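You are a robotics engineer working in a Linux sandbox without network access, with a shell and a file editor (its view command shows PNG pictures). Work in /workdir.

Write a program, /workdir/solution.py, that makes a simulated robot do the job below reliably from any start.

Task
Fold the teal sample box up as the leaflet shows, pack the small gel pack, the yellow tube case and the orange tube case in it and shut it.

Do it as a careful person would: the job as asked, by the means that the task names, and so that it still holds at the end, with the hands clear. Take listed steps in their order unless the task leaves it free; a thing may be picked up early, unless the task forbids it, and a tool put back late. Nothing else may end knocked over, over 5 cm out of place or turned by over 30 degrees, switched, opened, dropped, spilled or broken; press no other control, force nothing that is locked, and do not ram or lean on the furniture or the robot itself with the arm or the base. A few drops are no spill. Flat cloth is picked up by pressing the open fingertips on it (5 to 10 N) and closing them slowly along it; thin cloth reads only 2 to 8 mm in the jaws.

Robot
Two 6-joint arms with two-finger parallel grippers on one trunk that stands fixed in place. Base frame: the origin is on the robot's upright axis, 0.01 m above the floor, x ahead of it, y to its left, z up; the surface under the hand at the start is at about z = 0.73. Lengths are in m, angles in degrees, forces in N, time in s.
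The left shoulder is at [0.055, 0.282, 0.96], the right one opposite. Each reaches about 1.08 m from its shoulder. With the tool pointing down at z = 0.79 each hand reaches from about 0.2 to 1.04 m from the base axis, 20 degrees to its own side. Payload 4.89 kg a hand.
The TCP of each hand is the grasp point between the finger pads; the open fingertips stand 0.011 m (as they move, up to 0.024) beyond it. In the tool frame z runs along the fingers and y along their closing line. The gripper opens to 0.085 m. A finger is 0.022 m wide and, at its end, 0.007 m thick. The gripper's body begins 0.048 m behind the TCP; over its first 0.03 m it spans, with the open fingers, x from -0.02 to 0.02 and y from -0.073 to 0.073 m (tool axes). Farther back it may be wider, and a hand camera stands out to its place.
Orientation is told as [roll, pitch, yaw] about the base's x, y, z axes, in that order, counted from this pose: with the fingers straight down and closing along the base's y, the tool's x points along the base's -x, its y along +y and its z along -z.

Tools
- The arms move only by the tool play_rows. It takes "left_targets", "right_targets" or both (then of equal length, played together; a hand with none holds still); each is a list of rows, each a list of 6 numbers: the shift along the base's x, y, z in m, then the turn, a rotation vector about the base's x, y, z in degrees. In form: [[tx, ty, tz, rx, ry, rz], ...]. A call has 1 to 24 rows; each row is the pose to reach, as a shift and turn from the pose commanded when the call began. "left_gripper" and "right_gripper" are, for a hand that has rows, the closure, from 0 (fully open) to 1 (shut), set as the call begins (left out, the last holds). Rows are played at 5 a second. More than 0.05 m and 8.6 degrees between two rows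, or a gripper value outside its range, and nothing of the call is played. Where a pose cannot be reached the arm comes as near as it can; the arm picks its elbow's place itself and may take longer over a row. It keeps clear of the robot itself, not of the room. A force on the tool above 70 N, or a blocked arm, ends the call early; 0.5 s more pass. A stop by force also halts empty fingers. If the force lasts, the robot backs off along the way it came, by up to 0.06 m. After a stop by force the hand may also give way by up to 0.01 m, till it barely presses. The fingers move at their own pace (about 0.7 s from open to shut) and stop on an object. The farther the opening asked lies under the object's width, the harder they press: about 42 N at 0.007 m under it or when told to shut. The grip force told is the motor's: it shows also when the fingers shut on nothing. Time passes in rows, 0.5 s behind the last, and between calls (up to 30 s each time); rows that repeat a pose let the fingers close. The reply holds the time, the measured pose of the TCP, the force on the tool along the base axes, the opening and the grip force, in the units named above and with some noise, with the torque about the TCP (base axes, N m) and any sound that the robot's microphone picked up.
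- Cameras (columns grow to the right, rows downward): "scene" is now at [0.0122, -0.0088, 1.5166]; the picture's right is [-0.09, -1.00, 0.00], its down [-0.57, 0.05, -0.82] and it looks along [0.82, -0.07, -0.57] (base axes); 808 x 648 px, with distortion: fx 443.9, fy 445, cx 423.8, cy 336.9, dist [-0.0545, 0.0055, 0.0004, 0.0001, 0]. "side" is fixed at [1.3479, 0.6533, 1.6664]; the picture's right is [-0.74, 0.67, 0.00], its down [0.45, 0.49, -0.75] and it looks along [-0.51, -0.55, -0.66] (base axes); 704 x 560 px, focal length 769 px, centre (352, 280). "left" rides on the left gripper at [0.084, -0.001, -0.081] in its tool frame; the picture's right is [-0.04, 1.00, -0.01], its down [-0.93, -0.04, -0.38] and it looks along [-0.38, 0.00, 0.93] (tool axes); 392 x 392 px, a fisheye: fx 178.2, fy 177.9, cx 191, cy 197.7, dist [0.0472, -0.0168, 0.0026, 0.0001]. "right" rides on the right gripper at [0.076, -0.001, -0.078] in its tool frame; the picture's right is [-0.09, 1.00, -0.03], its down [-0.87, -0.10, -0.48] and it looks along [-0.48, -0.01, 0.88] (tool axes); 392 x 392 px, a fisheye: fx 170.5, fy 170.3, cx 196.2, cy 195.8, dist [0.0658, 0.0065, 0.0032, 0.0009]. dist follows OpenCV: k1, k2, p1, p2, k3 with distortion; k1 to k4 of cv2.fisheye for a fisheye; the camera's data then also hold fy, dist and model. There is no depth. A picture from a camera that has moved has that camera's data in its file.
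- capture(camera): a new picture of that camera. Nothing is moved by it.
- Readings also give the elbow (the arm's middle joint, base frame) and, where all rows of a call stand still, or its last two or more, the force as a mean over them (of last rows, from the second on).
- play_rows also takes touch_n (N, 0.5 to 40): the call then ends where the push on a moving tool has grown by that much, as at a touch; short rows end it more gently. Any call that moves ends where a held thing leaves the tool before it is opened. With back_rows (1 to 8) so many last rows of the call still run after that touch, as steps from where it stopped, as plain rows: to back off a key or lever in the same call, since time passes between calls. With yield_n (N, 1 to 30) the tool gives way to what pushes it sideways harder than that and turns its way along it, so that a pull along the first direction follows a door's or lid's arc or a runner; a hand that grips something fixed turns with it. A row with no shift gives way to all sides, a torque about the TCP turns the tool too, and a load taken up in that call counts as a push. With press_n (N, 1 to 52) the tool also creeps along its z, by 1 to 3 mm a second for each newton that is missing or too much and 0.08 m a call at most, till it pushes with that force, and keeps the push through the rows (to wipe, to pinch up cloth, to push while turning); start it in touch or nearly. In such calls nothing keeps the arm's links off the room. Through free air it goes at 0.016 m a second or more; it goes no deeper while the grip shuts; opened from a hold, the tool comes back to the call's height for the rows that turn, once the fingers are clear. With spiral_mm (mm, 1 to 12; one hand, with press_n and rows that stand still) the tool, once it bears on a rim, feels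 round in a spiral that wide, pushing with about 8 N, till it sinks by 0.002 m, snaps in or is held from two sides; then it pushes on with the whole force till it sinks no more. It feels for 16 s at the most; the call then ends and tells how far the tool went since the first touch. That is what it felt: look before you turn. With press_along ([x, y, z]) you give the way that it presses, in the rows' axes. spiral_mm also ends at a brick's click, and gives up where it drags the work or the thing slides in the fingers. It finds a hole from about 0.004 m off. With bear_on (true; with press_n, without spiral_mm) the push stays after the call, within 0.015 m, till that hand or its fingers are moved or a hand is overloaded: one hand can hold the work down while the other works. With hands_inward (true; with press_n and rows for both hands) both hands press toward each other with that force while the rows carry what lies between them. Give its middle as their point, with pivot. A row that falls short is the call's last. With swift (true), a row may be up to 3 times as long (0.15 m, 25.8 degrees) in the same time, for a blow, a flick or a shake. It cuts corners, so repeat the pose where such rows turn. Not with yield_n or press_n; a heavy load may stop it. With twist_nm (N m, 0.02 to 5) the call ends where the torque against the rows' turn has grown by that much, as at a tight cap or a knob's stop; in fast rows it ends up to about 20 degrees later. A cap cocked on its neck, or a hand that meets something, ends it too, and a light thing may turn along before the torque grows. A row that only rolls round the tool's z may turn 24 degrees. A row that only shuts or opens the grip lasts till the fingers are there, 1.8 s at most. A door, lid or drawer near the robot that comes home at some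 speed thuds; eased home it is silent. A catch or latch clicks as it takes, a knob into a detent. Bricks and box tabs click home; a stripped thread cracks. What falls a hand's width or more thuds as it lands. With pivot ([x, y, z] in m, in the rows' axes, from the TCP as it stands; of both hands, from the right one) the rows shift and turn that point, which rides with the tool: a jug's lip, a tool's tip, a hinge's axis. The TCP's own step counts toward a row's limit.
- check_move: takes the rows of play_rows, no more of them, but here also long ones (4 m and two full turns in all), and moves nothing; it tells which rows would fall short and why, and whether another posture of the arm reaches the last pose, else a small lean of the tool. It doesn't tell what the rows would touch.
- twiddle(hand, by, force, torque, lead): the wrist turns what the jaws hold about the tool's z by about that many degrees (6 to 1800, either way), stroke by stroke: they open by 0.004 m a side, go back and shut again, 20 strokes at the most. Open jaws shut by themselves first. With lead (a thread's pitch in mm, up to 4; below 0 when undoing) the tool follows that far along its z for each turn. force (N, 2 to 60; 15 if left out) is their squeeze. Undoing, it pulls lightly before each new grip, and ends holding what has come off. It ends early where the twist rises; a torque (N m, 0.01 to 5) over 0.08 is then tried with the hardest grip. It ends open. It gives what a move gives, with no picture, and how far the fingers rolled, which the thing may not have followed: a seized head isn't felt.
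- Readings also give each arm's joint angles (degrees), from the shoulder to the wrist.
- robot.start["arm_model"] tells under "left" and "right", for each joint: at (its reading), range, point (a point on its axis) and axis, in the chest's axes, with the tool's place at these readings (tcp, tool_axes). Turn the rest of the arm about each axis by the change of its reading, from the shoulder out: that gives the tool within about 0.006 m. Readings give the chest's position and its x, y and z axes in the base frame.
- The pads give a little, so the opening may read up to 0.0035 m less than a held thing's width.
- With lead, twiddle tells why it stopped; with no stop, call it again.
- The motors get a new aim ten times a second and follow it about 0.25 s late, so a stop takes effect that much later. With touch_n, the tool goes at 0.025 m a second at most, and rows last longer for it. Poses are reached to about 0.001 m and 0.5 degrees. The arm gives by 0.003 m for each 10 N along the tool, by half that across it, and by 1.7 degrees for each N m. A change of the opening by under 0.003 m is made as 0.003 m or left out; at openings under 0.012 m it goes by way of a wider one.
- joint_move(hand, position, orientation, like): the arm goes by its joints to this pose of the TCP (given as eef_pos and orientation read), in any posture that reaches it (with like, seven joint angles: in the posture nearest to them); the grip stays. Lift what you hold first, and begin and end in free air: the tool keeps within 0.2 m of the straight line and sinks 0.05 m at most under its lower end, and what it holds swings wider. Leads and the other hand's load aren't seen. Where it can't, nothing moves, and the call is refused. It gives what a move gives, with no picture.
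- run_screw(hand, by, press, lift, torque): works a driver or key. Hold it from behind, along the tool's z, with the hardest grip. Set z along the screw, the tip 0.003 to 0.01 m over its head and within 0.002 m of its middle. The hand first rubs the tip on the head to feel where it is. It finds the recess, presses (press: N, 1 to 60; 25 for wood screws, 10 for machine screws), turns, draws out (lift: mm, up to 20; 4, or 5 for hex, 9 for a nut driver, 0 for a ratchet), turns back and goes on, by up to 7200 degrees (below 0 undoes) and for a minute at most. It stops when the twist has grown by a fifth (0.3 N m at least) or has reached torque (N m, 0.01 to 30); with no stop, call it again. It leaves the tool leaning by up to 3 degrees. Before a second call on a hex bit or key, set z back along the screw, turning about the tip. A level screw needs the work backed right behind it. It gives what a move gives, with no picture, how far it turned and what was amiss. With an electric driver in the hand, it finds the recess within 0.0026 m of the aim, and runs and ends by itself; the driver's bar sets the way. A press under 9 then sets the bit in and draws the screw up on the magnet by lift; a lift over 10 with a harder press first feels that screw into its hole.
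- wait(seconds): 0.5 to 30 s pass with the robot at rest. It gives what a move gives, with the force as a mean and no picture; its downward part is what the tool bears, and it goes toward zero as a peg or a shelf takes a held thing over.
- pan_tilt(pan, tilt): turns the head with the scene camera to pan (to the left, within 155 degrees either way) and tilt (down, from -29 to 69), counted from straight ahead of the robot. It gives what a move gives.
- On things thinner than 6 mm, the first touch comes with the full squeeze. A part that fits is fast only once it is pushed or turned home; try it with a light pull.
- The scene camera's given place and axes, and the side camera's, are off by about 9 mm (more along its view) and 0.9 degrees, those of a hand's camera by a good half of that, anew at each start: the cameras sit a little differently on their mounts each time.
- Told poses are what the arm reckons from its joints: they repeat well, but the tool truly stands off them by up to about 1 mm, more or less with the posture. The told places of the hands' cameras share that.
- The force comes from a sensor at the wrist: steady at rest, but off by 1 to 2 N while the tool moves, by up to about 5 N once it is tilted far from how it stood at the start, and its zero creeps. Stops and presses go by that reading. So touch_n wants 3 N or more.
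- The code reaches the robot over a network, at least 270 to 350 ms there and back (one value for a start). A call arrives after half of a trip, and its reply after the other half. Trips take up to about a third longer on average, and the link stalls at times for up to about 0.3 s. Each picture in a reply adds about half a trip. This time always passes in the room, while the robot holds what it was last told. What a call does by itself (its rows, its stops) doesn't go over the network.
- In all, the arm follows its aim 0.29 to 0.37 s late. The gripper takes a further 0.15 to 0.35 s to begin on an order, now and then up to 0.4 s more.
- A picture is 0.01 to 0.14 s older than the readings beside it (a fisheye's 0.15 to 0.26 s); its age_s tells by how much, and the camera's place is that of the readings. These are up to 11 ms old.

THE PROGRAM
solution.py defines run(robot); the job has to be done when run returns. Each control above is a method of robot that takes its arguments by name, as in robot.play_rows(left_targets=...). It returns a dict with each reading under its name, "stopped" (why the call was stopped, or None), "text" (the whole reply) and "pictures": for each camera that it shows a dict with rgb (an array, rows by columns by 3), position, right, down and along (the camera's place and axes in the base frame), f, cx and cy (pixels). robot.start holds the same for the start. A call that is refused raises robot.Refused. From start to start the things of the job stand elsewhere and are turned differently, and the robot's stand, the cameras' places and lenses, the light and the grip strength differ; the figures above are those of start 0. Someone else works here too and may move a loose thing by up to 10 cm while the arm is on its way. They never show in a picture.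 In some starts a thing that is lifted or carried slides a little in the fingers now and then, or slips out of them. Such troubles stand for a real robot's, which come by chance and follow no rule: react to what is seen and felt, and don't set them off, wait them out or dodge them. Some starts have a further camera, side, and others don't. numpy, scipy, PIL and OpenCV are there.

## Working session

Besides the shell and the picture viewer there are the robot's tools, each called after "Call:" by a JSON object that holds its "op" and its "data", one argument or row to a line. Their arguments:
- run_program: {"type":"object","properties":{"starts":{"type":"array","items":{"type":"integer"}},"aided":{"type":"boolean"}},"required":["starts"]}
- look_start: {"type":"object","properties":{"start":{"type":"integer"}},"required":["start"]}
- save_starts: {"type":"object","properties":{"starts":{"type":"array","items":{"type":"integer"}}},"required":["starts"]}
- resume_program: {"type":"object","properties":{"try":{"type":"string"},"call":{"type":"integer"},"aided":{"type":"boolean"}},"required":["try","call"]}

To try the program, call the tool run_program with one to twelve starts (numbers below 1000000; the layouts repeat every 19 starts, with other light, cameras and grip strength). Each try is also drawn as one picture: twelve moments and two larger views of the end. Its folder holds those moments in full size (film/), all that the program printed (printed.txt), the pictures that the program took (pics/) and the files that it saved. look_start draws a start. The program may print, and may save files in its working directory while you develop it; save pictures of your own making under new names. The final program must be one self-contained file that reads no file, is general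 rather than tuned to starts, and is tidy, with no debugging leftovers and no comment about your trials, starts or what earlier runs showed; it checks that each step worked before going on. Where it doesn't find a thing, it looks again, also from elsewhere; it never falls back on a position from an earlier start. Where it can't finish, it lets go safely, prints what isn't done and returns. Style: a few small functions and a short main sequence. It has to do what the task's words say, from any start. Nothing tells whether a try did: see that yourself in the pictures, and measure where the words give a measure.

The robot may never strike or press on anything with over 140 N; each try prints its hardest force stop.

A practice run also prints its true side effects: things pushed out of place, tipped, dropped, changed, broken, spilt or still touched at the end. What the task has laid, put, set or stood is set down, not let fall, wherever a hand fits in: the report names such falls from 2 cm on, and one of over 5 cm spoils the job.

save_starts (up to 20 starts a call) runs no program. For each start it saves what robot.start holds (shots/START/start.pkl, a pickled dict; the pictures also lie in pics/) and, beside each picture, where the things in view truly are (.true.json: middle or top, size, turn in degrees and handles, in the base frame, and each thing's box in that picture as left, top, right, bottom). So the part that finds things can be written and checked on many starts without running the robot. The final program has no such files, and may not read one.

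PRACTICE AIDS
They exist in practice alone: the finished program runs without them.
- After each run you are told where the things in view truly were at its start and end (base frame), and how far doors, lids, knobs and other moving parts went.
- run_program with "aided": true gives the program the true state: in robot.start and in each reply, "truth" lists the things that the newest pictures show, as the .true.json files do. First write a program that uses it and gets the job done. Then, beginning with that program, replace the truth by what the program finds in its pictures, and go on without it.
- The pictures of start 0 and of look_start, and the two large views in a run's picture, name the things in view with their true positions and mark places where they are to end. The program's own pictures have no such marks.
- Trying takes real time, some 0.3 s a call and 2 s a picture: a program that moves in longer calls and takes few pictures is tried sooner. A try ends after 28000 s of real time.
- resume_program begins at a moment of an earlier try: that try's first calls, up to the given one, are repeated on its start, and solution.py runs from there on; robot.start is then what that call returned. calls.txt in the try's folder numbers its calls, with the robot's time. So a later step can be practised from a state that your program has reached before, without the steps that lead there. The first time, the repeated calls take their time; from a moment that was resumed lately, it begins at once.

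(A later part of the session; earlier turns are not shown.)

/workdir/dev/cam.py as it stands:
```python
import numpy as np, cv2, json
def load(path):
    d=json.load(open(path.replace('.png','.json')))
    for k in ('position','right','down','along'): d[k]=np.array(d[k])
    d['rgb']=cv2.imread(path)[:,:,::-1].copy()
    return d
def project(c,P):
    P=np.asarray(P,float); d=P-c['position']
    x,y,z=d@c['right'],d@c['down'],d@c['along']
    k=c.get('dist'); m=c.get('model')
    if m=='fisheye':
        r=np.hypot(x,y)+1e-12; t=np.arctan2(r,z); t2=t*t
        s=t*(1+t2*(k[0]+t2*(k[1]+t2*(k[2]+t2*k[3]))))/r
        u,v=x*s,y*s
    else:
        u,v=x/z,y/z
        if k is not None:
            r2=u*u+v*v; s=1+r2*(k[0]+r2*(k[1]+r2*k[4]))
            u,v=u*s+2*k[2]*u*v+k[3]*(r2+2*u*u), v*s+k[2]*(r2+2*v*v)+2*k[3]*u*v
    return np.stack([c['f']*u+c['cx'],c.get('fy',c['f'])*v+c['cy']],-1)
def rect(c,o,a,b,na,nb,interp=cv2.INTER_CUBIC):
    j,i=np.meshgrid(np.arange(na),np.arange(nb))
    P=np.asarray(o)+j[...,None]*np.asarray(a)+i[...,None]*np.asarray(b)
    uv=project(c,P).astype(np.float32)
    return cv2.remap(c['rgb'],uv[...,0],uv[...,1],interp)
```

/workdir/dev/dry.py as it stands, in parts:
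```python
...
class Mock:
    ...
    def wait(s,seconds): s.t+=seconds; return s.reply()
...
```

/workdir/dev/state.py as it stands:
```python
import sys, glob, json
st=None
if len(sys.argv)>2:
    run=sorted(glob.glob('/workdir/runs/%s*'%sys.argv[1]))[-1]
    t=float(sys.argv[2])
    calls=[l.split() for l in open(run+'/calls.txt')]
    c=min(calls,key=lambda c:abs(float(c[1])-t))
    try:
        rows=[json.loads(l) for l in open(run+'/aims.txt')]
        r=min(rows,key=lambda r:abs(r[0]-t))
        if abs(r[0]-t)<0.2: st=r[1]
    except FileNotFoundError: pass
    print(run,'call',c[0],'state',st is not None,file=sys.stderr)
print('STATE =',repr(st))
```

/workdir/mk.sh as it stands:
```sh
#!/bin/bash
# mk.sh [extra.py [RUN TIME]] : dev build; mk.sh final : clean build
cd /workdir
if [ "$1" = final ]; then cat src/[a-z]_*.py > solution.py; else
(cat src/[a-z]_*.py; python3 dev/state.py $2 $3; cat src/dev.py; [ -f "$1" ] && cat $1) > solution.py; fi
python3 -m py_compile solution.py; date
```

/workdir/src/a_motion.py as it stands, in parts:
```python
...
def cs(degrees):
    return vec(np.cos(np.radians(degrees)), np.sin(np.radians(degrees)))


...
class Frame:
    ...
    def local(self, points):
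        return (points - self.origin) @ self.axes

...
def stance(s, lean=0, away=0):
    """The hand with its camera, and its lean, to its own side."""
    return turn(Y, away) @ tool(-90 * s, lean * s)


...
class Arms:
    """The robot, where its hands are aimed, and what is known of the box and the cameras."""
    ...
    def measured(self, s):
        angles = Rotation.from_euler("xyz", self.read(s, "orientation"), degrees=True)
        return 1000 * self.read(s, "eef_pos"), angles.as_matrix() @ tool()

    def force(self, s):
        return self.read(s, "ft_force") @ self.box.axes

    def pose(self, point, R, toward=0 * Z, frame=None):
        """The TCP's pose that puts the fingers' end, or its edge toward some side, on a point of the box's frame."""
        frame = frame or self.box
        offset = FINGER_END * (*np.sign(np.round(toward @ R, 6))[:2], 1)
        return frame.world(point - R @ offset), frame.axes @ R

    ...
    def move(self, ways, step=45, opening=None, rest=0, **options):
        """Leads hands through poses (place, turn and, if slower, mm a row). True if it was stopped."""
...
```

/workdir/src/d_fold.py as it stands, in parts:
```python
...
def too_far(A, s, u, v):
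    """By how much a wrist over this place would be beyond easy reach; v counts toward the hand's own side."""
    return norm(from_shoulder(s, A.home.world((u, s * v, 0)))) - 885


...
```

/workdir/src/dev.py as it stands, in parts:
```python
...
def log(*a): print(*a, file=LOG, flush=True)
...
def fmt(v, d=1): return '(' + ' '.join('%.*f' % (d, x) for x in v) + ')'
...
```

Call:
{"op": "run_program", "data": {
  "starts": [0,2,7],
  "aided": true
}}

```text
start 0: the program ran to its end; ended at 210 s after 90 calls; force stops 0; side effects: none; picture: runs/040_start0/film.png
truly, at the start (base frame, m): teal sample box middle [0.756, 0.013, 0.732], turned -100.0 degrees; small gel pack middle [0.74, 0.238, 0.739]; teal sample box inside top [0.757, 0.012, 0.733], turned -100.0 degrees; yellow tube case middle [0.891, -0.203, 0.741], turned -7.0 degrees; orange tube case middle [0.666, -0.204, 0.741], turned -158.0 degrees; teal sample box left front ear middle [0.691, 0.14, 0.732], turned to -0.0 degrees (shut 90.0, open 0.0); teal sample box left side middle [0.776, 0.125, 0.732], turned to 0.0 degrees (shut 90.0, open 0.0); teal sample box wall top middle [0.647, 0.032, 0.732], turned to -0.0 degrees (shut 90.0, open 0.0); teal sample box inner wall middle [0.622, 0.037, 0.732], turned to 0.0 degrees (shut 90.0, open 0.0); teal sample box front wall middle [0.673, 0.028, 0.732], turned to -0.0 degrees (shut 90.0, open 0.0); teal sample box left back ear middle [0.858, 0.11, 0.732], turned to 0.0 degrees (shut 90.0, open 0.0); teal sample box back wall middle [0.838, -0.003, 0.732], turned to -0.0 degrees (shut 90.0, open 0.0); teal sample box right front ear middle [0.65, -0.084, 0.732], turned to -0.0 degrees (shut 90.0, open 0.0); teal sample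 box left lid wing middle [0.937, 0.085, 0.732], turned to 0.0 degrees (shut 90.0, open 0.0); teal sample box right side middle [0.735, -0.1, 0.732], turned to 0.0 degrees (shut 90.0, open 0.0); teal lab t-shirt middle [0.96, 0.484, 0.776], its own corners (two of the hem, then the upper outer ends) [[1.002, 0.582, 0.732], [0.984, 0.551, 0.732], [0.921, 0.582, 0.761], [0.934, 0.58, 0.734]], the middle of its top edge [0.938, 0.426, 0.809], 12% lying open
truly, at the end (base frame, m): teal sample box middle [0.758, 0.013, 0.732], turned -100.0 degrees; small gel pack middle [0.74, 0.238, 0.739]; teal sample box inside top [0.759, 0.013, 0.733], turned -100.0 degrees; yellow tube case middle [0.891, -0.203, 0.741], turned -7.0 degrees; orange tube case middle [0.656, -0.284, 0.741], turned -158.0 degrees; teal sample box left front ear middle [0.703, 0.095, 0.76], turned to 69.8 degrees (shut 90.0, open 0.0)
truly, parts that move: teal sample box left front ear turns from 90 (shut) to 0 (open) degrees: -0 at the start, -41.3 to 125.6 on the way, 69.8 at the end; teal sample box left side turns from 90 (shut) to 0 (open) degrees: 0 at the start, 0 to 149.8 on the way, 76.8 at the end; teal sample box wall top turns from 90 (shut) to 0 (open) degrees: -0 at the start, -0 to 6.9 on the way, 6.9 at the end; teal sample box inner wall turns from 90 (shut) to 0 (open) degrees: 0 at the start, -1.5 to 0 on the way, -1.5 at the end; teal sample box front wall turns from 90 (shut) to 0 (open) degrees: -0 at the start, -0 to 2 on the way, 2 at the end; teal sample box left back ear turns from 90 (shut) to 0 (open) degrees: 0 at the start, -41.3 to 163.7 on the way, 86.9 at the end; teal sample box back wall turns from 90 (shut) to 0 (open) degrees: -0 at the start, -0.1 to -0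 on the way, -0 at the end; teal sample box right front ear turns from 90 (shut) to 0 (open) degrees: -0 at the start, -35.7 to 127.1 on the way, 70.7 at the end
Stopped because the box is lost from sight. Not done: folding the box, packing it, shutting it.

start 2: the program ran to its end; ended at 302 s after 140 calls; force stops 1, the hardest at 79 N; side effects: none; picture: runs/040_start2/film.png
truly, at the start (base frame, m): teal sample box middle [0.709, 0.044, 0.739], turned -53.0 degrees; small gel pack middle [0.687, 0.228, 0.746]; teal sample box inside top [0.71, 0.045, 0.74], turned -53.0 degrees; yellow tube case middle [0.673, -0.23, 0.747], turned 22.0 degrees; orange tube case middle [0.878, -0.172, 0.747], turned -68.0 degrees; teal sample box left front ear middle [0.571, 0.082, 0.739], turned to -0.0 degrees (shut 90.0, open 0.0); teal sample box left side middle [0.64, 0.135, 0.739], turned to 0.0 degrees (shut 90.0, open 0.0); teal sample box right front ear middle [0.709, -0.099, 0.739], turned to -0.0 degrees (shut 90.0, open 0.0); teal sample box left back ear middle [0.707, 0.185, 0.739], turned to 0.0 degrees (shut 90.0, open 0.0); teal sample box front wall middle [0.642, -0.007, 0.739], turned to -0.0 degrees (shut 90.0, open 0.0); teal sample box wall top middle [0.621, -0.023, 0.739], turned to -0.0 degrees (shut 90.0, open 0.0); teal sample box inner wall middle [0.601, -0.038, 0.739], turned to 0.0 degrees (shut 90.0, open 0.0); teal sample box right side middle [0.778, -0.047, 0.739], turned to 0.0 degrees (shut 90.0, open 0.0); teal sample box left lid wing middle [0.779, 0.227, 0.739], turned to 0.0 degrees (shut 90.0, open 0.0); teal sample box back wall middle [0.776, 0.095, 0.739], turned to -0.0 degrees (shut 90.0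, open 0.0)
truly, at the end (base frame, m): teal sample box middle [0.669, 0.021, 0.739], turned 60.0 degrees; small gel pack middle [0.644, 0.261, 0.746]; teal sample box inside top [0.668, 0.022, 0.74], turned 60.0 degrees; yellow tube case middle [0.673, -0.23, 0.747], turned 22.0 degrees; orange tube case middle [0.878, -0.172, 0.747], turned -68.0 degrees; teal sample box right lid wing middle [0.578, 0.194, 0.739], turned to 0.5 degrees (shut 90.0, open 0.0); teal sample box lid flap middle [0.464, 0.141, 0.739], turned to 0.3 degrees (shut 90.0, open 0.0); teal sample box lid middle [0.528, 0.103, 0.739], turned to -0.0 degrees (shut 90.0, open 0.0); teal sample box right back ear middle [0.655, 0.111, 0.765], turned to 90.8 degrees (shut 90.0, open 0.0); teal sample box back wall middle [0.596, 0.064, 0.739], turned to -0.0 degrees (shut 90.0, open 0.0); teal sample box right side middle [0.717, 0.104, 0.761], turned to 80.2 degrees (shut 90.0, open 0.0); teal sample box left side middle [0.623, -0.058, 0.761], turned to 88.4 degrees (shut 90.0, open 0.0)
truly, parts that move: teal sample box left front ear turns from 90 (shut) to 0 (open) degrees: -0 at the start, -58.1 to 129.1 on the way, 84.8 at the end; teal sample box left side turns from 90 (shut) to 0 (open) degrees: 0 at the start, 0 to 154.4 on the way, 88.4 at the end; teal sample box right front ear turns from 90 (shut) to 0 (open) degrees: -0 at the start, -35.2 to 137.6 on the way, 76.2 at the end; teal sample box left back ear turns from 90 (shut) to 0 (open) degrees: 0 at the start, -58.1 to 168.1 on the way, 88.9 at the end; teal sample box front wall turns from 90 (shut) to 0 (open) degrees: -0 at the start, -0 to 85.4 on the way, 42.6 at the end; teal sample box wall top turns from 90 (shut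) to 0 (open) degrees: -0 at the start, -0 to 30.4 on the way, 30.3 at the end; teal sample box inner wall turns from 90 (shut) to 0 (open) degrees: 0 at the start, 0 to 12.9 on the way, 1.4 at the end; teal sample box right side turns from 90 (shut) to 0 (open) degrees: 0 at the start, 0 to 148.3 on the way, 80.2 at the end
Stopped because the box is lost from sight. Not done: folding the box, packing it, shutting it.

start 7: the program ran to its end; ended at 232 s after 107 calls; force stops 0; side effects: none; picture: runs/040_start7/film.png
truly, at the start (base frame, m): teal sample box middle [0.758, -0.122, 0.736], turned -102.0 degrees; small gel pack middle [0.683, 0.133, 0.743]; teal sample box inside top [0.76, -0.122, 0.737], turned -102.0 degrees; yellow tube case middle [0.776, -0.345, 0.744], turned 175.0 degrees; orange tube case middle [0.558, -0.349, 0.744], turned -172.0 degrees; teal sample box left front ear middle [0.697, 0.007, 0.736], turned to -0.0 degrees (shut 90.0, open 0.0); teal sample box inner wall middle [0.626, -0.094, 0.736], turned to 0.0 degrees (shut 90.0, open 0.0); teal sample box wall top middle [0.651, -0.099, 0.736], turned to -0.0 degrees (shut 90.0, open 0.0); teal sample box front wall middle [0.676, -0.105, 0.736], turned to -0.0 degrees (shut 90.0, open 0.0); teal sample box left side middle [0.782, -0.01, 0.736], turned to 0.0 degrees (shut 90.0, open 0.0); teal sample box right front ear middle [0.65, -0.216, 0.736], turned to -0.0 degrees (shut 90.0, open 0.0); teal sample box right side middle [0.735, -0.234, 0.736], turned to 0.0 degrees (shut 90.0, open 0.0); teal sample box left back ear middle [0.864, -0.028, 0.736], turned to 0.0 degrees (shut 90.0, open 0.0); teal sample box back wall middle [0.841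, -0.139, 0.736], turned to -0.0 degrees (shut 90.0, open 0.0); teal sample box right back ear middle [0.817, -0.251, 0.736], turned to 0.0 degrees (shut 90.0, open 0.0)
truly, at the end (base frame, m): teal sample box middle [0.76, -0.122, 0.736], turned -102.0 degrees; small gel pack middle [0.683, 0.133, 0.743]; teal sample box inside top [0.762, -0.122, 0.737], turned -102.0 degrees; yellow tube case middle [0.776, -0.345, 0.744], turned 175.0 degrees; orange tube case middle [0.558, -0.349, 0.744], turned -172.0 degrees; teal sample box right front ear middle [0.688, -0.172, 0.759], turned to 85.2 degrees (shut 90.0, open 0.0); teal sample box right side middle [0.742, -0.212, 0.759], turned to 88.7 degrees (shut 90.0, open 0.0); teal sample box inner wall middle [0.651, -0.099, 0.79], turned to 1.6 degrees (shut 90.0, open 0.0); teal sample box wall top middle [0.666, -0.102, 0.77], turned to 9.6 degrees (shut 90.0, open 0.0); teal sample box front wall middle [0.684, -0.106, 0.751], turned to 43.4 degrees (shut 90.0, open 0.0); teal sample box right back ear middle [0.804, -0.199, 0.759], turned to 88.7 degrees (shut 90.0, open 0.0)
truly, parts that move: teal sample box left front ear turns from 90 (shut) to 0 (open) degrees: -0 at the start, -0 to -0 on the way, 0 at the end; teal sample box inner wall turns from 90 (shut) to 0 (open) degrees: 0 at the start, -1.4 to 11.1 on the way, 1.6 at the end; teal sample box wall top turns from 90 (shut) to 0 (open) degrees: -0 at the start, -0 to 23.7 on the way, 9.6 at the end; teal sample box front wall turns from 90 (shut) to 0 (open) degrees: -0 at the start, -0 to 88.1 on the way, 43.4 at the end; teal sample box left side turns from 90 (shut) to 0 (open) degrees: 0 at the start, 0 to 0.1 on the way, 0.1 at the end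; teal sample box right front ear turns from 90 (shut) to 0 (open) degrees: -0 at the start, -47.3 to 128.1 on the way, 85.2 at the end; teal sample box right side turns from 90 (shut) to 0 (open) degrees: 0 at the start, 0 to 151.3 on the way, 88.7 at the end; teal sample box left back ear turns from 90 (shut) to 0 (open) degrees: 0 at the start, 0 to 0 on the way, 0 at the end
Stopped because the box is lost from sight. Not done: folding the box, packing it, shutting it.
```

```bash
cd /workdir; cat runs/040_start0/log.txt
```

```text
  5.0 park L(-220 400 225) F(-0.2 0.1 0.4) R(-220 -400 225) F(0.8 0.3 -0.6) box(56 13 -3) y-10 t0 
 11.1 survey L(0 0 50) F(-0.5 0.3 0.0) box(-13 -14 -3) y2 t0 
 15.8 survey L(0 0 -1) F(0.3 0.3 1.8)   stopped in row 19 (left hand): touch on the row's lin
 17.7 survey/rise L(-0 0 75) F(0.1 -0.2 0.4) box(-13 -14 1) y2 t0 
 21.5 park L(-364 306 229) F(-0.5 -1.1 0.6) R(-198 -475 229) F(0.3 0.5 0.4)  
 26.1 survey L(50 145 150) F(-0.9 0.4 -0.2) R(50 -145 150) F(-0.4 0.8 0.2) box(-25 -14 1) y2 t0 
 32.1 survey L(50 145 150) F(-0.2 0.6 0.9) R(50 -145 150) F(1.0 -0.4 0.1)  
      fit True [142, 99, 105, 113, 107] moved (-25.6 -14.7 1.6) ERR (0.1 -0.3 0.3 0.0) (7.3 -5.3 3.3 -1.0 -0.1 1.2) (-0.0 10.6 8.5 -0.1 -0.4 -0.8) (-1.7 -1.0 -4.2 -0.7 0.3 0.7)
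 38.6 park L(-341 331 228) F(0.3 0.6 -0.1) R(-197 -455 229) F(0.1 1.0 -0.6) box(0 1 1) y0 t0 
      spot scene sma (-57 219) y10 78x43.0 ERR (-0.7 0.5 8.2)
      spot scene sma (-57 219) y10 78x43.0 ERR (-0.7 0.5 8.2)
      spot scene sma (-57 219) y10 78x43.0 ERR (-0.7 0.5 8.2)
      spot scene yel (172 -188) y-86 82x42.8 ERR (0.5 0.2 10.2) y-0.7 (37 80 21)
      spot scene yel (172 -188) y-86 83x42.6 ERR (0.5 0.3 10.2) y-0.7 (37 80 21)
      spot scene yel (172 -188) y-86 83x42.8 ERR (0.5 0.2 10.2) y-0.7 (37 80 21)
      spot scene ora (-299 -150) y-21 71x37.2 (-48 -231) y-58 82x41.7 ERR (-261.5 -14.8 10.2) y-36.7 (37 80 21)
      spot scene ora (-298 -149) y-20 71x39.3 (-48 -231) y-58 82x41.7 ERR (-261.7 -11.0 10.2) y-37.3 (37 80 21)
      spot scene ora (-298 -148) y-20 70x40.4 (-48 -231) y-58 82x41.7 ERR (-261.8 -8.3 10.2) y-37.9 (37 80 21)
 49.3 hold/bear R(-0 -5 6) F(-0.9 4.2 28.4)  
 50.7 fold_sides/rise L(-341 331 229) F(-0.1 -0.1 0.7)  
 54.2 lift_edge L(-0 152 75) F(-0.6 0.7 0.0) box(0 0 1) y0 t0 
      fit True [54, 34, 0] moved (0.1 0.1 0.1) ERR (0.2 0.3 0.3 0.1)
 58.8 lift_edge L(0 147 0) F(-1.4 13.0 5.0) box(-1 -1 1) y0 t0 
 61.1 lift_edge L(0 127 38) F(-2.5 10.1 8.7) box(-1 -2 1) y0 t0 LS56
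 64.5 crease L(0 152 7) F(-0.6 -0.1 -0.2)  LS25
 67.3 crease/felt L(0 104 37) F(-0.5 2.3 1.4)  LS88
      felt 2.93
 77.7 crease L(1 71 20) F(-1.7 3.8 9.0) box(-1 -2 1) y-1 t0 LS150 LFE-41 LBE-41
 80.1 crease L(0 138 74) F(-0.9 -0.2 -0.1)  LS88 LFE-19 LBE-19
 83.4 hold/bear L(0 32 7) F(1.7 -3.0 29.7)  
 86.5 fold_sides/rise R(-1 -7 77) F(-2.4 0.8 -0.9)  
 88.7 lift_edge R(-0 -152 75) F(0.1 1.1 -0.5)  
      fit True [59, 0, 35] moved (0.0 -2.0 -0.3) ERR (0.2 -0.3 0.3 -0.2)
 93.4 lift_edge R(1 -146 -1) F(-2.8 -14.7 5.0) box(0 2 1) y1 t0 
 95.7 lift_edge R(1 -127 37) F(-0.9 -10.8 10.7)  RS56
 98.2 crease R(0 -153 7) F(-0.1 1.0 0.1) box(0 3 1) y1 t0 RS25
101.0 crease/felt R(0 -104 37) F(1.0 -2.6 -0.2)  RS88
      felt 3.73
111.3 crease R(0 -71 21) F(-0.2 -5.2 9.4)  RS148 RFE-36 RBE-36
113.8 crease R(0 -137 75) F(0.1 1.2 -0.5)  RS88 RFE-17 RBE-17
116.8 fold_ear R(92 -134 8) F(-0.1 0.1 0.7)  
119.8 fold_ear/felt R(69 -61 21) F(1.6 0.8 0.1)  RS91 RBE102
      felt 1.94
122.5 fold_ear R(29 -72 13) F(0.5 1.0 0.4)  RS81 RBE169
124.7 fold_ear R(25 -134 75) F(-0.3 0.6 -0.7)  RS79 RBE90
128.0 fold_ear R(-96 -135 8) F(0.1 0.3 0.5)  
131.0 fold_ear/felt R(-68 -57 21) F(-1.2 -0.2 -0.4)  RS91 RFE96
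      felt 1.69
133.7 fold_ear R(-49 -54 24) F(-1.2 0.9 0.5)  RS88 RFE127
136.0 fold_ear R(-25 -135 75) F(0.6 1.3 -0.2)  RS76 RFE71
139.4 hold/bear R(40 -5 6) F(-4.1 4.3 26.6)  
141.4 fold_sides/rise L(0 37 77) F(0.2 -0.3 -0.7) box(0 2 1) y1 t0 
144.6 fold_ear L(92 135 8) F(-0.1 0.4 0.2)  
147.8 fold_ear/felt L(69 61 21) F(0.7 0.3 0.0)  LS92 LBE100
      felt 0.75
150.4 fold_ear L(29 72 13) F(-0.5 -0.9 0.5)  LS83 LBE164
152.6 fold_ear L(25 135 75) F(-0.0 0.1 -0.5)  LS80 LBE87
155.8 fold_ear L(-96 135 8) F(-0.4 0.2 0.6)  
159.0 fold_ear/felt L(-69 57 21) F(-1.3 0.9 0.0)  LS91 LFE96
      felt 1.28
161.6 fold_ear L(-49 55 24) F(-1.5 -0.1 0.7) box(1 2 1) y1 t0 LS88 LFE126
163.8 fold_ear L(-25 135 75) F(-0.6 -0.1 -0.1)  LS77 LFE70
167.5 lift_edge L(-172 0 75) F(-0.2 0.6 0.2)  
      fit True [37, 26, 0] moved (1.2 1.8 0.2) ERR (0.5 0.2 0.3 -0.0)
172.1 lift_edge L(-167 -0 0) F(-20.1 1.1 10.9) box(0 0 1) y0 t0 
174.8 lift_edge L(-119 0 75) F(0.2 0.1 -0.1) box(1 -1 1) y-1 t0 FW2 WT7 IW-2
179.8 raise_front L(-173 -0 8) F(-0.6 -0.5 -0.1)  
183.3 raise_front/felt L(-62 -0 76) F(-0.0 0.2 -1.1)  
      felt 1.36
184.9 raise_front L(-135 0 50) F(-0.0 -0.3 0.1)  
187.8 pinch_side/rise R(40 -8 76) F(-1.0 0.1 -0.4)  
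192.2 pinch_side R(15 -97 8) F(-0.3 0.4 0.1) w40.0 g0  
194.4 pinch_side R(15 -91 6) F(1.0 0.3 -0.1) w2.9 g36 box(1 1 1) y0 t0 RS90
      fit False [20, 0, 0] moved (0.3 2.4 -0.9) 
      fit False [12, 0, 0] moved (-5.6 -2.8 6.6) 
      fit False [22, 0, 0] moved (1.0 1.8 -0.0) 
      fit False [11, 0, 0] moved (-5.3 -1.3 5.6) 
200.5 withdraw/rise L(-134 0 180) F(-0.8 -0.3 0.1)  
202.7 withdraw/grip R(15 -91 6) F(0.7 0.2 -0.2) w14.9 g0  RS88
205.2 withdraw/rise R(15 -91 180) F(-0.2 -0.1 -0.8) w14.9 g0  
209.5 park L(-342 331 229) F(-0.5 0.0 0.3) R(-197 -455 229) F(0.0 -0.1 -0.1)  
```

View /workdir/runs/040_start0/film.png

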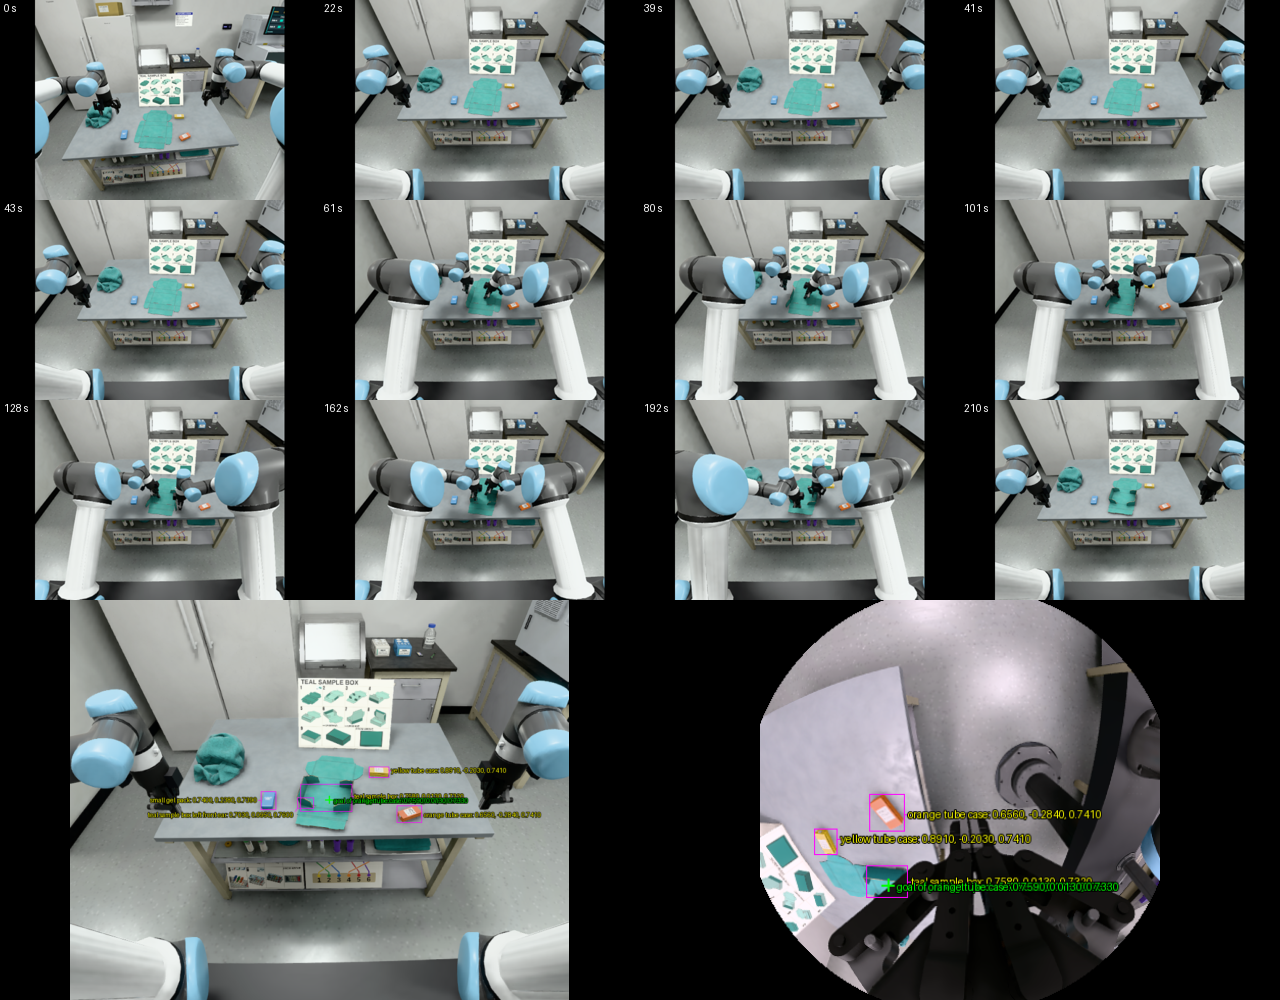

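```bash
cd /workdir && grep -v "spot scene" runs/040_start2/log.txt | cut -c1-170 | sed -n '8,200p' | grep -v "fold_ear [LR]"
```

```text
      fit True [142, 105, 95, 112, 107] moved (-31.6 3.1 1.0) ERR (-0.2 0.1 0.6 0.0) (0.7 -0.8 4.2 -0.8 0.7 -0.9) (10.0 0.5 -11.3 -0.0 -0.6 0.3) (-1.0 5.0 1.8 0.1 0.1 -0.
 37.5 park L(31 423 222) F(-0.3 -0.4 0.0) R(-450 -216 222) F(0.2 0.3 0.0) box(0 0 1) y0 t0 
 39.5 park L(31 423 222) F(-0.6 -0.6 0.1) R(-450 -216 222) F(0.2 0.4 -0.1)  
 44.2 follow L(92 161 95) F(-0.4 0.4 0.0) w85.2 g0  
      spot left sma (93 161) y-31 74x41.8 ERR (1.6 -0.7 7.9)
 46.2 grasp L(93 162 55) F(-0.2 -0.2 0.1) w52.5 g0  
 49.2 grasp L(93 162 5) F(0.1 0.2 0.6) w52.5 g0  
 51.6 grasp/grip L(93 162 5) F(-0.0 -0.2 0.9) w36.0 g0  
 53.8 grasp/grip L(93 162 5) F(-0.1 0.1 1.0) w32.1 g0  
 55.9 grasp/grip L(93 162 5) F(-0.3 0.1 1.0) w29.7 g1  
 58.0 grasp/grip L(93 162 5) F(-0.5 -0.1 1.2) w25.5 g3  
 60.0 grasp/grip L(93 162 6) F(-0.4 -0.1 1.7) w22.8 g4  
 63.0 grasp/grip L(93 162 6) F(-0.8 -0.0 2.7) w20.7 g5  
 66.0 grasp/grip L(92 161 7) F(-0.2 -0.4 4.6) w18.0 g9  
 68.1 grasp/grip L(93 161 8) F(-0.5 -0.1 7.8) w15.3 g12  
 70.0 make_room L(93 197 13) F(-0.2 -1.1 0.6) w14.1 g7  
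 71.2 set_down L(93 196 13) F(-0.2 -0.8 0.4) w14.1 g8  
 73.1 set_down L(93 196 10) F(-0.7 -0.6 3.5) w14.4 g9   stopped in row 5 (left hand): touch on the row's line
 75.5 release/grip L(92 196 9) F(-0.7 -0.4 0.3) w52.5 g0  
 77.3 release/rise L(92 197 95) F(-0.7 0.0 -0.1) w52.5 g0  
 81.0 park L(31 422 221) F(-0.3 -0.7 -0.2) R(-450 -216 222) F(0.0 0.5 -0.2)  
 89.7 hold/bear L(-0 5 7) F(-2.9 -5.3 33.4)  
 91.1 fold_sides/rise R(-451 -215 222) F(0.1 0.2 0.2)  
 95.5 lift_edge R(0 -152 75) F(-0.2 0.1 0.3)  
      fit True [40, 0, 32] moved (-0.0 -0.0 -0.1) ERR (-0.3 0.1 0.6 -0.1)
 99.8 lift_edge R(1 -147 -1) F(-0.7 -12.8 2.1)  
101.9 lift_edge R(0 -127 37) F(-1.8 -9.8 7.9) box(1 1 1) y0 t0 RS57
104.3 crease R(1 -152 7) F(0.4 -0.2 0.9)  RS26
107.0 crease/felt R(1 -104 37) F(-0.0 -2.5 0.8)  RS89
      felt 2.37
117.2 crease R(1 -71 21) F(-0.7 -4.2 10.1) box(0 1 1) y0 t0 RS148 RFE-35 RBE-35
119.5 crease R(0 -137 75) F(0.4 0.2 0.4)  RS87 RFE-16 RBE-16
122.7 hold/bear R(0 -31 6) F(2.4 2.5 29.7)  
125.5 fold_sides/rise L(-1 8 76) F(-0.7 -1.1 0.0)  
127.7 lift_edge L(-0 153 74) F(-0.4 -0.7 0.3)  
      fit True [55, 37, 0] moved (0.7 1.3 0.2) ERR (0.2 0.2 0.6 -0.2)
131.9 lift_edge L(-0 147 -0) F(-2.5 15.1 10.1) box(0 -1 1) y0 t0 
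134.1 lift_edge L(-1 123 33) F(-0.5 0.0 -0.6) box(-1 -4 1) y0 t0 LS7
136.5 crease L(-0 153 7) F(-0.8 -0.5 0.5)  
139.3 crease/felt L(-1 104 36) F(-0.4 -0.1 -0.4)  
      felt 1.08
141.0 lift_edge L(-0 153 74) F(-0.2 -0.8 0.3)  
      fit True [52, 36, 0] moved (-0.3 -3.2 0.0) ERR (0.0 0.3 0.6 -0.3)
145.3 lift_edge L(-0 147 -0) F(-0.7 16.2 9.7) box(0 0 1) y0 t0 
147.5 lift_edge L(-0 125 33) F(0.9 4.6 2.0)  LS61
149.8 crease L(0 153 7) F(-0.1 -0.5 0.6)  LS28
152.6 crease/felt L(0 105 36) F(0.7 2.5 -0.4)  LS88
      felt 3.26
162.7 crease L(0 71 18) F(0.9 4.6 6.5)  LS154 LFE-58 LBE-58
165.1 crease L(-1 138 74) F(-0.6 0.3 -0.4)  LS91 LFE-31 LBE-31
171.0 fold_ear/felt L(69 61 20) F(0.6 -0.4 0.1)  LBE100
      felt 1.07
181.9 fold_ear/felt L(-69 58 21) F(-1.7 0.2 -0.6)  LS91 LFE96
      felt 2.02
190.0 hold/bear L(40 5 7) F(-1.4 -6.2 31.2)  
191.9 fold_sides/rise R(-1 -32 77) F(1.0 -0.9 -0.9)  
198.1 fold_ear/felt R(69 -60 22) F(0.9 -0.2 0.7) box(-6 10 1) y-4 t0 RS92 RBE81
      felt 1.04
209.0 fold_ear/felt R(-68 -56 22) F(-1.1 -0.1 0.4) box(-1 7 1) y-2 t0 RS91 RFE111
      felt 1.08
217.2 lift_edge R(-173 1 75) F(0.8 0.0 0.0)  
      fit True [38, 0, 26] moved (-0.9 7.4 -2.2) ERR (-0.0 0.2 0.6 -0.3)
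221.4 lift_edge R(-167 0 -1) F(-17.9 -1.2 9.4) box(0 0 1) y0 t0 
224.0 lift_edge R(-120 0 75) F(-3.6 0.4 1.8) box(1 -1 1) y0 t0 FW37 WT30 IW13
229.0 raise_front R(-172 0 8) F(0.3 0.3 0.3)  FW12 WT10 IW0
232.4 raise_front/felt R(-62 0 76) F(-1.0 0.5 1.2)  LFE88 RFE88 FW85 WT20 IW6
      felt 1.62
233.9 raise_front R(-136 1 51) F(1.4 0.1 0.0)  LFE73 RFE76 FW42 WT12 IW1
235.9 pinch_side/rise L(42 2 76) F(-1.3 -1.3 0.1) box(0 0 1) y0 t0 
240.1 pinch_side L(14 98 7) F(-0.9 -0.1 0.5) w39.9 g0  
243.1 pinch_side L(14 92 5) F(0.0 -0.5 0.6) w3.3 g26 box(-1 1 1) y0 t0 LS90 LFE86
      fit False [16, 4, 0] moved (-2.3 -0.4 0.4) 
      fit True [15, 5, 0] moved (-4.6 0.5 1.3) 
247.9 roll_front R(-67 0 76) F(0.3 -0.4 0.1) box(159 24 1) y-25 t0 
251.3 roll_front R(-38 -0 51) F(0.8 -0.4 0.5)  
255.3 roll_front R(-26 -0 25) F(-0.5 -0.5 0.4)  FW37
258.6 lock_front R(-29 0 4) F(-1.8 -1.0 3.6)  
260.8 lock_front/grip L(212 100 5) F(-0.9 0.0 0.3) w20.1 g0  
262.6 lock_front L(91 114 31) F(1.8 0.0 -1.6) w20.4 g1 box(157 44 6) y28 t5 LS86 RS84 LFE82 RFE80 FW44 WT30 stops so far: 1, the hardest at 79 N stopped in row 5 (right h
266.2 lock_front L(21 32 69) F(-0.9 -0.2 1.6) w3.3 g26 box(113 54 31) y-89 t18 LS92 LFE88 RFE78 FW42 BW8 stops so far: 1, the hardest at 79 N
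269.1 hold/bear L(26 5 8) F(-1.7 -3.5 38.1) w3.3 g26 box(117 39 1) y90 t0 LS90 RS80 LFE86 RFE76 BW0 stops so far: 1, the hardest at 79 N
271.2 lock_front R(-43 -22 18) F(0.0 -0.8 -0.7)   stops so far: 1, the hardest at 79 N
272.4 lock_front R(-49 -21 18) F(0.5 -1.1 -0.6)   stops so far: 1, the hardest at 79 N
273.5 lock_front R(-54 -21 19) F(0.1 -1.3 -0.4)   stops so far: 1, the hardest at 79 N
274.7 lock_front R(-61 -22 19) F(0.5 -1.0 -0.3)   stops so far: 1, the hardest at 79 N
275.9 lock_front R(-67 -21 14) F(0.4 -1.5 0.0)   stops so far: 1, the hardest at 79 N
277.0 lock_front R(-72 -22 14) F(-0.0 -1.4 -0.6)   stops so far: 1, the hardest at 79 N
278.2 lock_front R(-78 -22 13) F(0.8 -1.6 -0.2)   stops so far: 1, the hardest at 79 N
279.4 lock_front R(-85 -21 13) F(0.4 -1.5 -0.6)   stops so far: 1, the hardest at 79 N
280.6 lock_front R(-91 -22 14) F(0.3 -1.4 -0.7)   stops so far: 1, the hardest at 79 N
281.7 lock_front R(-97 -21 13) F(0.3 -1.6 -0.7)   stops so far: 1, the hardest at 79 N
285.2 lock_front R(-9 -181 108) F(0.0 0.7 0.1)   stops so far: 1, the hardest at 79 N
      fit False [0, 0, 0] moved (0.0 -0.0 0.0) 
      fit False [17, 0, 0] moved (0.4 -0.4 -0.7) 
      fit False [0, 0, 0] moved (0.0 -0.0 0.0) 
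      fit False [16, 0, 0] moved (0.6 0.1 -0.1) 
291.7 withdraw/grip L(26 6 8) F(-1.8 -0.6 2.3) w14.7 g0 box(119 39 1) y90 t0 LS88 stops so far: 1, the hardest at 79 N
294.4 withdraw/rise L(27 8 185) F(-1.6 -0.9 0.1) w14.7 g0 box(119 41 1) y90 t0  stops so far: 1, the hardest at 79 N
296.8 withdraw/rise R(-18 -204 187) F(0.4 0.0 0.0)   stops so far: 1, the hardest at 79 N
301.4 park L(354 394 224) F(-1.3 -0.3 0.9) R(-351 -27 230) F(0.8 0.4 0.4)   stops so far: 1, the hardest at 79 N
```

```bash
cd /workdir && grep -v "spot scene" runs/040_start7/log.txt | cut -c1-170 | sed -n '8,200p' | grep -v "fold_ear [LR]"
```

```text
      fit True [135, 98, 105, 108, 125] moved (-12.4 -4.6 0.1) ERR (0.4 0.3 -0.3 -0.0) (0.8 -7.0 -2.5 -0.9 0.3 -0.0) (-2.6 0.3 -0.0 0.5 -0.2 -0.1) (-2.0 -1.1 7.1 0.4 -0.0
 38.6 park L(-381 453 225) F(0.3 0.1 0.7) R(-215 -330 226) F(0.1 0.5 0.3) box(0 0 2) y0 t0 
 48.0 hold/bear R(-0 -5 6) F(-0.1 3.4 29.9)  
 49.3 fold_sides/rise L(-383 453 226) F(-0.4 -0.4 0.8)  
 53.9 lift_edge L(-0 153 75) F(0.2 0.2 0.4)  
      fit True [54, 35, 0] moved (0.0 0.1 0.1) ERR (0.3 0.5 -0.3 0.0)
 58.1 lift_edge L(0 147 0) F(-2.3 12.5 5.5)  
 60.1 lift_edge L(0 123 33) F(0.2 0.5 0.5) box(0 -2 2) y0 t0 
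 62.5 crease L(-1 152 7) F(-0.1 -0.7 0.7)  
 65.1 crease/felt L(0 104 37) F(-0.4 0.6 0.0)  
      felt 1.57
 75.2 crease L(0 70 16) F(-0.3 -0.1 0.8)  
 77.5 crease L(-1 137 75) F(-0.3 -0.2 -0.4)  
 80.6 hold/bear L(-0 32 7) F(-0.8 -3.2 28.1)  
 83.3 fold_sides/rise R(0 -7 77) F(0.1 0.8 0.1)  
 85.4 lift_edge R(0 -153 76) F(0.1 0.7 0.0) box(-1 -1 2) y0 t0 
      fit True [54, 0, 31] moved (-0.0 -1.7 -0.1) ERR (0.2 -0.0 -0.3 -0.2)
 89.6 lift_edge R(1 -146 -1) F(-0.4 -12.7 4.5) box(0 1 2) y0 t0 
 91.7 lift_edge R(0 -123 33) F(-0.1 -0.2 -0.3) box(0 2 2) y0 t0 RS3
 94.0 crease R(0 -153 7) F(-0.3 0.1 0.6)  
 96.8 crease/felt R(0 -104 36) F(0.1 0.3 0.4)  
      felt 0.55
 98.5 lift_edge R(0 -153 75) F(0.3 0.7 0.0)  
      fit True [60, 0, 29] moved (0.3 1.8 -0.0) ERR (0.2 -0.1 -0.3 -0.0)
102.7 lift_edge R(0 -147 -0) F(-0.5 -14.8 4.9) box(0 0 2) y0 t0 
104.8 lift_edge R(1 -125 34) F(-0.4 -5.1 2.4) box(0 1 2) y0 t0 RS61
107.1 crease R(0 -152 7) F(0.1 -0.1 0.2)  RS28
109.8 crease/felt R(0 -105 37) F(-0.1 -2.5 -1.2)  RS88
      felt 2.78
119.8 crease R(1 -70 19) F(-0.6 -4.1 7.4)  RS151 RFE-47 RBE-47
122.1 crease R(0 -138 74) F(0.3 0.1 -0.6)  RS89 RFE-23 RBE-23
127.9 fold_ear/felt R(69 -62 21) F(1.1 0.6 0.3)  RBE98
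      felt 1.12
138.6 fold_ear/felt R(-69 -57 21) F(-1.8 -0.2 -0.3)  RS91 RFE97
      felt 2.37
146.4 hold/bear R(40 -5 6) F(-0.0 5.9 29.7)  
148.3 fold_sides/rise L(-1 35 77) F(0.1 0.6 0.7)  
154.3 fold_ear/felt L(68 61 22) F(-0.0 -0.4 -0.1) box(0 0 2) y0 t0 
      felt 0.22
164.7 fold_ear/felt L(-69 57 22) F(-0.3 0.4 1.4)  
      felt 1.00
172.8 lift_edge L(-173 0 75) F(-0.3 0.4 0.9)  
      fit True [31, 26, 0] moved (0.4 0.7 0.4) ERR (0.4 0.5 -0.3 0.3)
177.0 lift_edge L(-168 -1 0) F(-17.5 2.4 11.1) box(0 -1 2) y0 t0 
179.5 lift_edge L(-120 0 75) F(-0.4 -0.4 -0.1)  WT6
184.5 raise_front L(-173 0 8) F(-0.4 1.1 0.5)  
187.8 raise_front/felt L(-63 0 76) F(-0.9 0.3 0.1)  
      felt 1.00
189.5 raise_front L(-136 1 51) F(-0.2 0.1 0.1)  
192.9 lift_edge L(-172 0 75) F(0.3 -0.8 0.5)  
      fit True [29, 26, 0] moved (3.0 -0.4 -0.0) ERR (2.7 0.9 -0.3 0.2)
197.2 lift_edge L(-169 -1 0) F(-22.7 2.4 12.2) box(-2 -1 2) y0 t0 
199.7 lift_edge L(-121 0 76) F(-3.4 -0.5 2.3) box(-1 -1 2) y0 t0 FW42 WT24 IW11
204.6 raise_front L(-173 1 8) F(-0.5 0.4 1.0)  FW16 WT8 IW0
207.9 raise_front/felt L(-63 0 76) F(-2.0 -0.2 1.3)  RFE90 FW88 WT16 IW6
      felt 1.66
209.4 raise_front L(-135 0 50) F(0.3 0.8 0.0)  RFE72 FW44 WT10 IW2
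212.1 pinch_side/rise R(38 -7 78) F(0.3 0.7 0.0)  
216.2 pinch_side R(15 -97 8) F(-0.5 0.8 0.5) w40.0 g0  
218.3 pinch_side R(16 -92 6) F(0.4 0.4 -0.5) w2.9 g34 box(-2 0 2) y0 t0 RS90 RFE87
      fit False [14, 0, 4] moved (-0.6 -2.6 -0.8) ERR (1.4 -0.9 -0.3 -0.2)
      fit False [13, 0, 0] moved (-10.4 9.3 11.3) ERR (1.5 35.6 -0.3 -0.1)
      fit False [13, 0, 4] moved (-0.7 -2.7 -0.9) ERR (1.3 -0.9 -0.3 -0.2)
      fit False [7, 0, 0] moved (-15.3 33.1 11.4) ERR (1.3 59.9 -0.3 0.0)
223.9 withdraw/rise L(-135 1 180) F(-0.5 0.5 0.1)  
226.0 withdraw/grip R(15 -92 6) F(0.2 0.1 -0.4) w14.8 g0  RFE85
228.3 withdraw/rise R(16 -92 180) F(-0.1 0.8 -0.8) w14.8 g0  
232.0 park L(-381 455 225) F(-0.5 -0.5 0.8) R(-221 -329 226) F(-0.0 0.7 0.0)  
```

```bash
cd /workdir && awk '$1+0>165 && $1+0<216' runs/040_start2/log.txt | cut -c1-170; ls runs/040_start2/film runs/040_start2/pics | head -80; cat dev/view.py
```

```text
165.1 crease L(-1 138 74) F(-0.6 0.3 -0.4)  LS91 LFE-31 LBE-31
168.0 fold_ear L(92 135 7) F(-0.5 -0.3 0.4)  
171.0 fold_ear/felt L(69 61 20) F(0.6 -0.4 0.1)  LBE100
173.6 fold_ear L(28 72 13) F(-0.7 -1.1 0.4)  LS85 LBE168
175.7 fold_ear L(25 135 74) F(-0.6 -0.7 0.5)  LS82 LBE89
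178.9 fold_ear L(-96 135 7) F(-0.3 -0.4 0.7)  
181.9 fold_ear/felt L(-69 58 21) F(-1.7 0.2 -0.6)  LS91 LFE96
184.5 fold_ear L(-49 55 23) F(-1.3 -0.5 0.1)  LFE129
186.6 fold_ear L(-26 135 75) F(-0.4 -0.5 0.0)  LS78 LFE72
190.0 hold/bear L(40 5 7) F(-1.4 -6.2 31.2)  
191.9 fold_sides/rise R(-1 -32 77) F(1.0 -0.9 -0.9)  
195.1 fold_ear R(92 -135 8) F(-0.0 0.3 0.5)  
198.1 fold_ear/felt R(69 -60 22) F(0.9 -0.2 0.7) box(-6 10 1) y-4 t0 RS92 RBE81
200.6 fold_ear R(29 -71 14) F(1.1 1.1 0.8) box(-5 10 1) y-4 t0 RS76 RBE172
202.8 fold_ear R(25 -134 75) F(0.1 0.7 -0.1)  RBE92
206.0 fold_ear R(-96 -135 8) F(-0.0 0.3 0.4) box(-5 9 1) y-4 t0 
209.0 fold_ear/felt R(-68 -56 22) F(-1.1 -0.1 0.4) box(-1 7 1) y-2 t0 RS91 RFE111
211.5 fold_ear R(-48 -55 24) F(-0.4 0.5 0.7)  RS83 RFE138
213.7 fold_ear R(-25 -135 75) F(0.0 0.7 0.3)  RS75 RFE76
runs/040_start2/film:
00_0s.png
01_20s.png
02_38s.png
03_71s.png
04_82s.png
05_84s.png
06_102s.png
07_128s.png
08_158s.png
09_218s.png
10_259s.png
11_302s.png

runs/040_start2/pics:
000_left.json
000_left.png
000_right.json
000_right.png
000_scene.json
000_scene.png
000_side.json
000_side.png
003_scene.json
003_scene.png
010_scene.json
010_scene.png
012_left.json
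012_left.png
013_right.json
013_right.png
017_left.json
017_left.png
018_right.json
018_right.png
021_scene.json
021_scene.png
023_scene.json
023_scene.png
025_left.json
025_left.png
048_scene.json
048_scene.png
049_scene.json
049_scene.png
050_scene.json
050_scene.png
051_scene.json
051_scene.png
052_scene.json
052_scene.png
053_scene.json
053_scene.png
054_scene.json
054_scene.png
055_scene.json
055_scene.png
060_scene.json
060_scene.png
061_left.json
061_left.png
062_right.json
062_right.png
077_scene.json
077_scene.png
078_left.json
078_left.png
079_right.json
079_right.png
086_scene.json
086_scene.png
087_left.json
087_left.png
088_right.json
088_right.png
122_scene.json
122_scene.png
123_left.json
123_left.png
124_right.json
import sys, glob
sys.path.insert(0,'/workdir/dev')
import cam, numpy as np
from PIL import Image
# usage: view.py run cam[:index] ... ; crops scene/side pictures round a point
run=sorted(glob.glob('/workdir/runs/%s*'%sys.argv[1]))[-1]
P=np.array([[0.70,0.015,0.76]])
tiles=[]
for spec in sys.argv[2:]:
    if spec.startswith('@'):
        P=np.array([[float(x) for x in spec[1:].split(',')]]); continue
    name,_,i=spec.partition(':')
    f=sorted(glob.glob(run+'/pics/*_%s.png'%name))[int(i or -1)]
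    a=Image.open(f).convert('RGB')
    if name in('scene','side'):
        x,y=cam.project(cam.load(f),P)[0].astype(int); r=130 if name=='side' else 95
        a=a.crop((x-r,y-r,x+r,y+r))
    tiles.append(a.resize((620,620),Image.LANCZOS))
n=min(len(tiles),2 if len(tiles)<=4 else 3); sz=620 if len(tiles)<=2 else 500
M=Image.new('RGB',(sz*n,sz*((len(tiles)+n-1)//n)))
for k,t in enumerate(tiles): M.paste(t.resize((sz,sz),Image.LANCZOS),(sz*(k%n),sz*(k//n)))
M.save('/workdir/tmp/a.png')
```

```bash
cd /workdir && python3 -c "
from PIL import Image
a=Image.open('runs/040_start2/film/03_71s.png'); print(a.size)
b=Image.open('runs/040_start2/pics/025_left.png')
M=Image.new('RGB',(1200,600)); M.paste(a.crop((240,230,420,410)).resize((600,600),Image.LANCZOS),(0,0)); M.paste(b.resize((600,600),Image.LANCZOS),(600,0)); M.save('tmp/a.png')"
cat > tmp/x.py <<'E'
def run(robot):
    A = Arms(robot); s = -1; way = 1; r = 34
    R = stance(s, 0, -np.clip(too_far(A, s, 105 * way, 50) / 5, 0, 14))
    at = lambda u, v, z: A.pose((way * u, s * v, z), R)
    def w(t=0.5):
        A.reply = robot.wait(seconds=t); log('   wait', fmt(A.force(s), 2), fmt(A.force(-s), 2))
    w(); w(); w(1); w(1)
    for angle in range(-10, 91, 10):
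        c, n = cs(angle)
        off = 1.5 + 11 * abs(c) + 9 * abs(n)
        A.move({s: [at(58 + r * c + off * n, 95 - r * n + off * c, np.interp(angle, (40, 100, 130, 170), (8, 24, 24, 12)))]})
        log('    holder', fmt(A.force(-s)), fmt(A.box.local(A.measured(-s)[0])))
    w(); w(); w(1); w(1)
    for p in ((100, 60, 24), (100, 60, 75), (0, 150, 75), (0, 150, 8), (-90, 150, 40), (92, 135, 8)):
        A.move({s: [at(*p)]}); w(); w()
E
./mk.sh tmp/x.py 040_start2 195.1
```

```text
(640, 400)
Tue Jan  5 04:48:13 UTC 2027/workdir/runs/040_start2 call 89 state True
```

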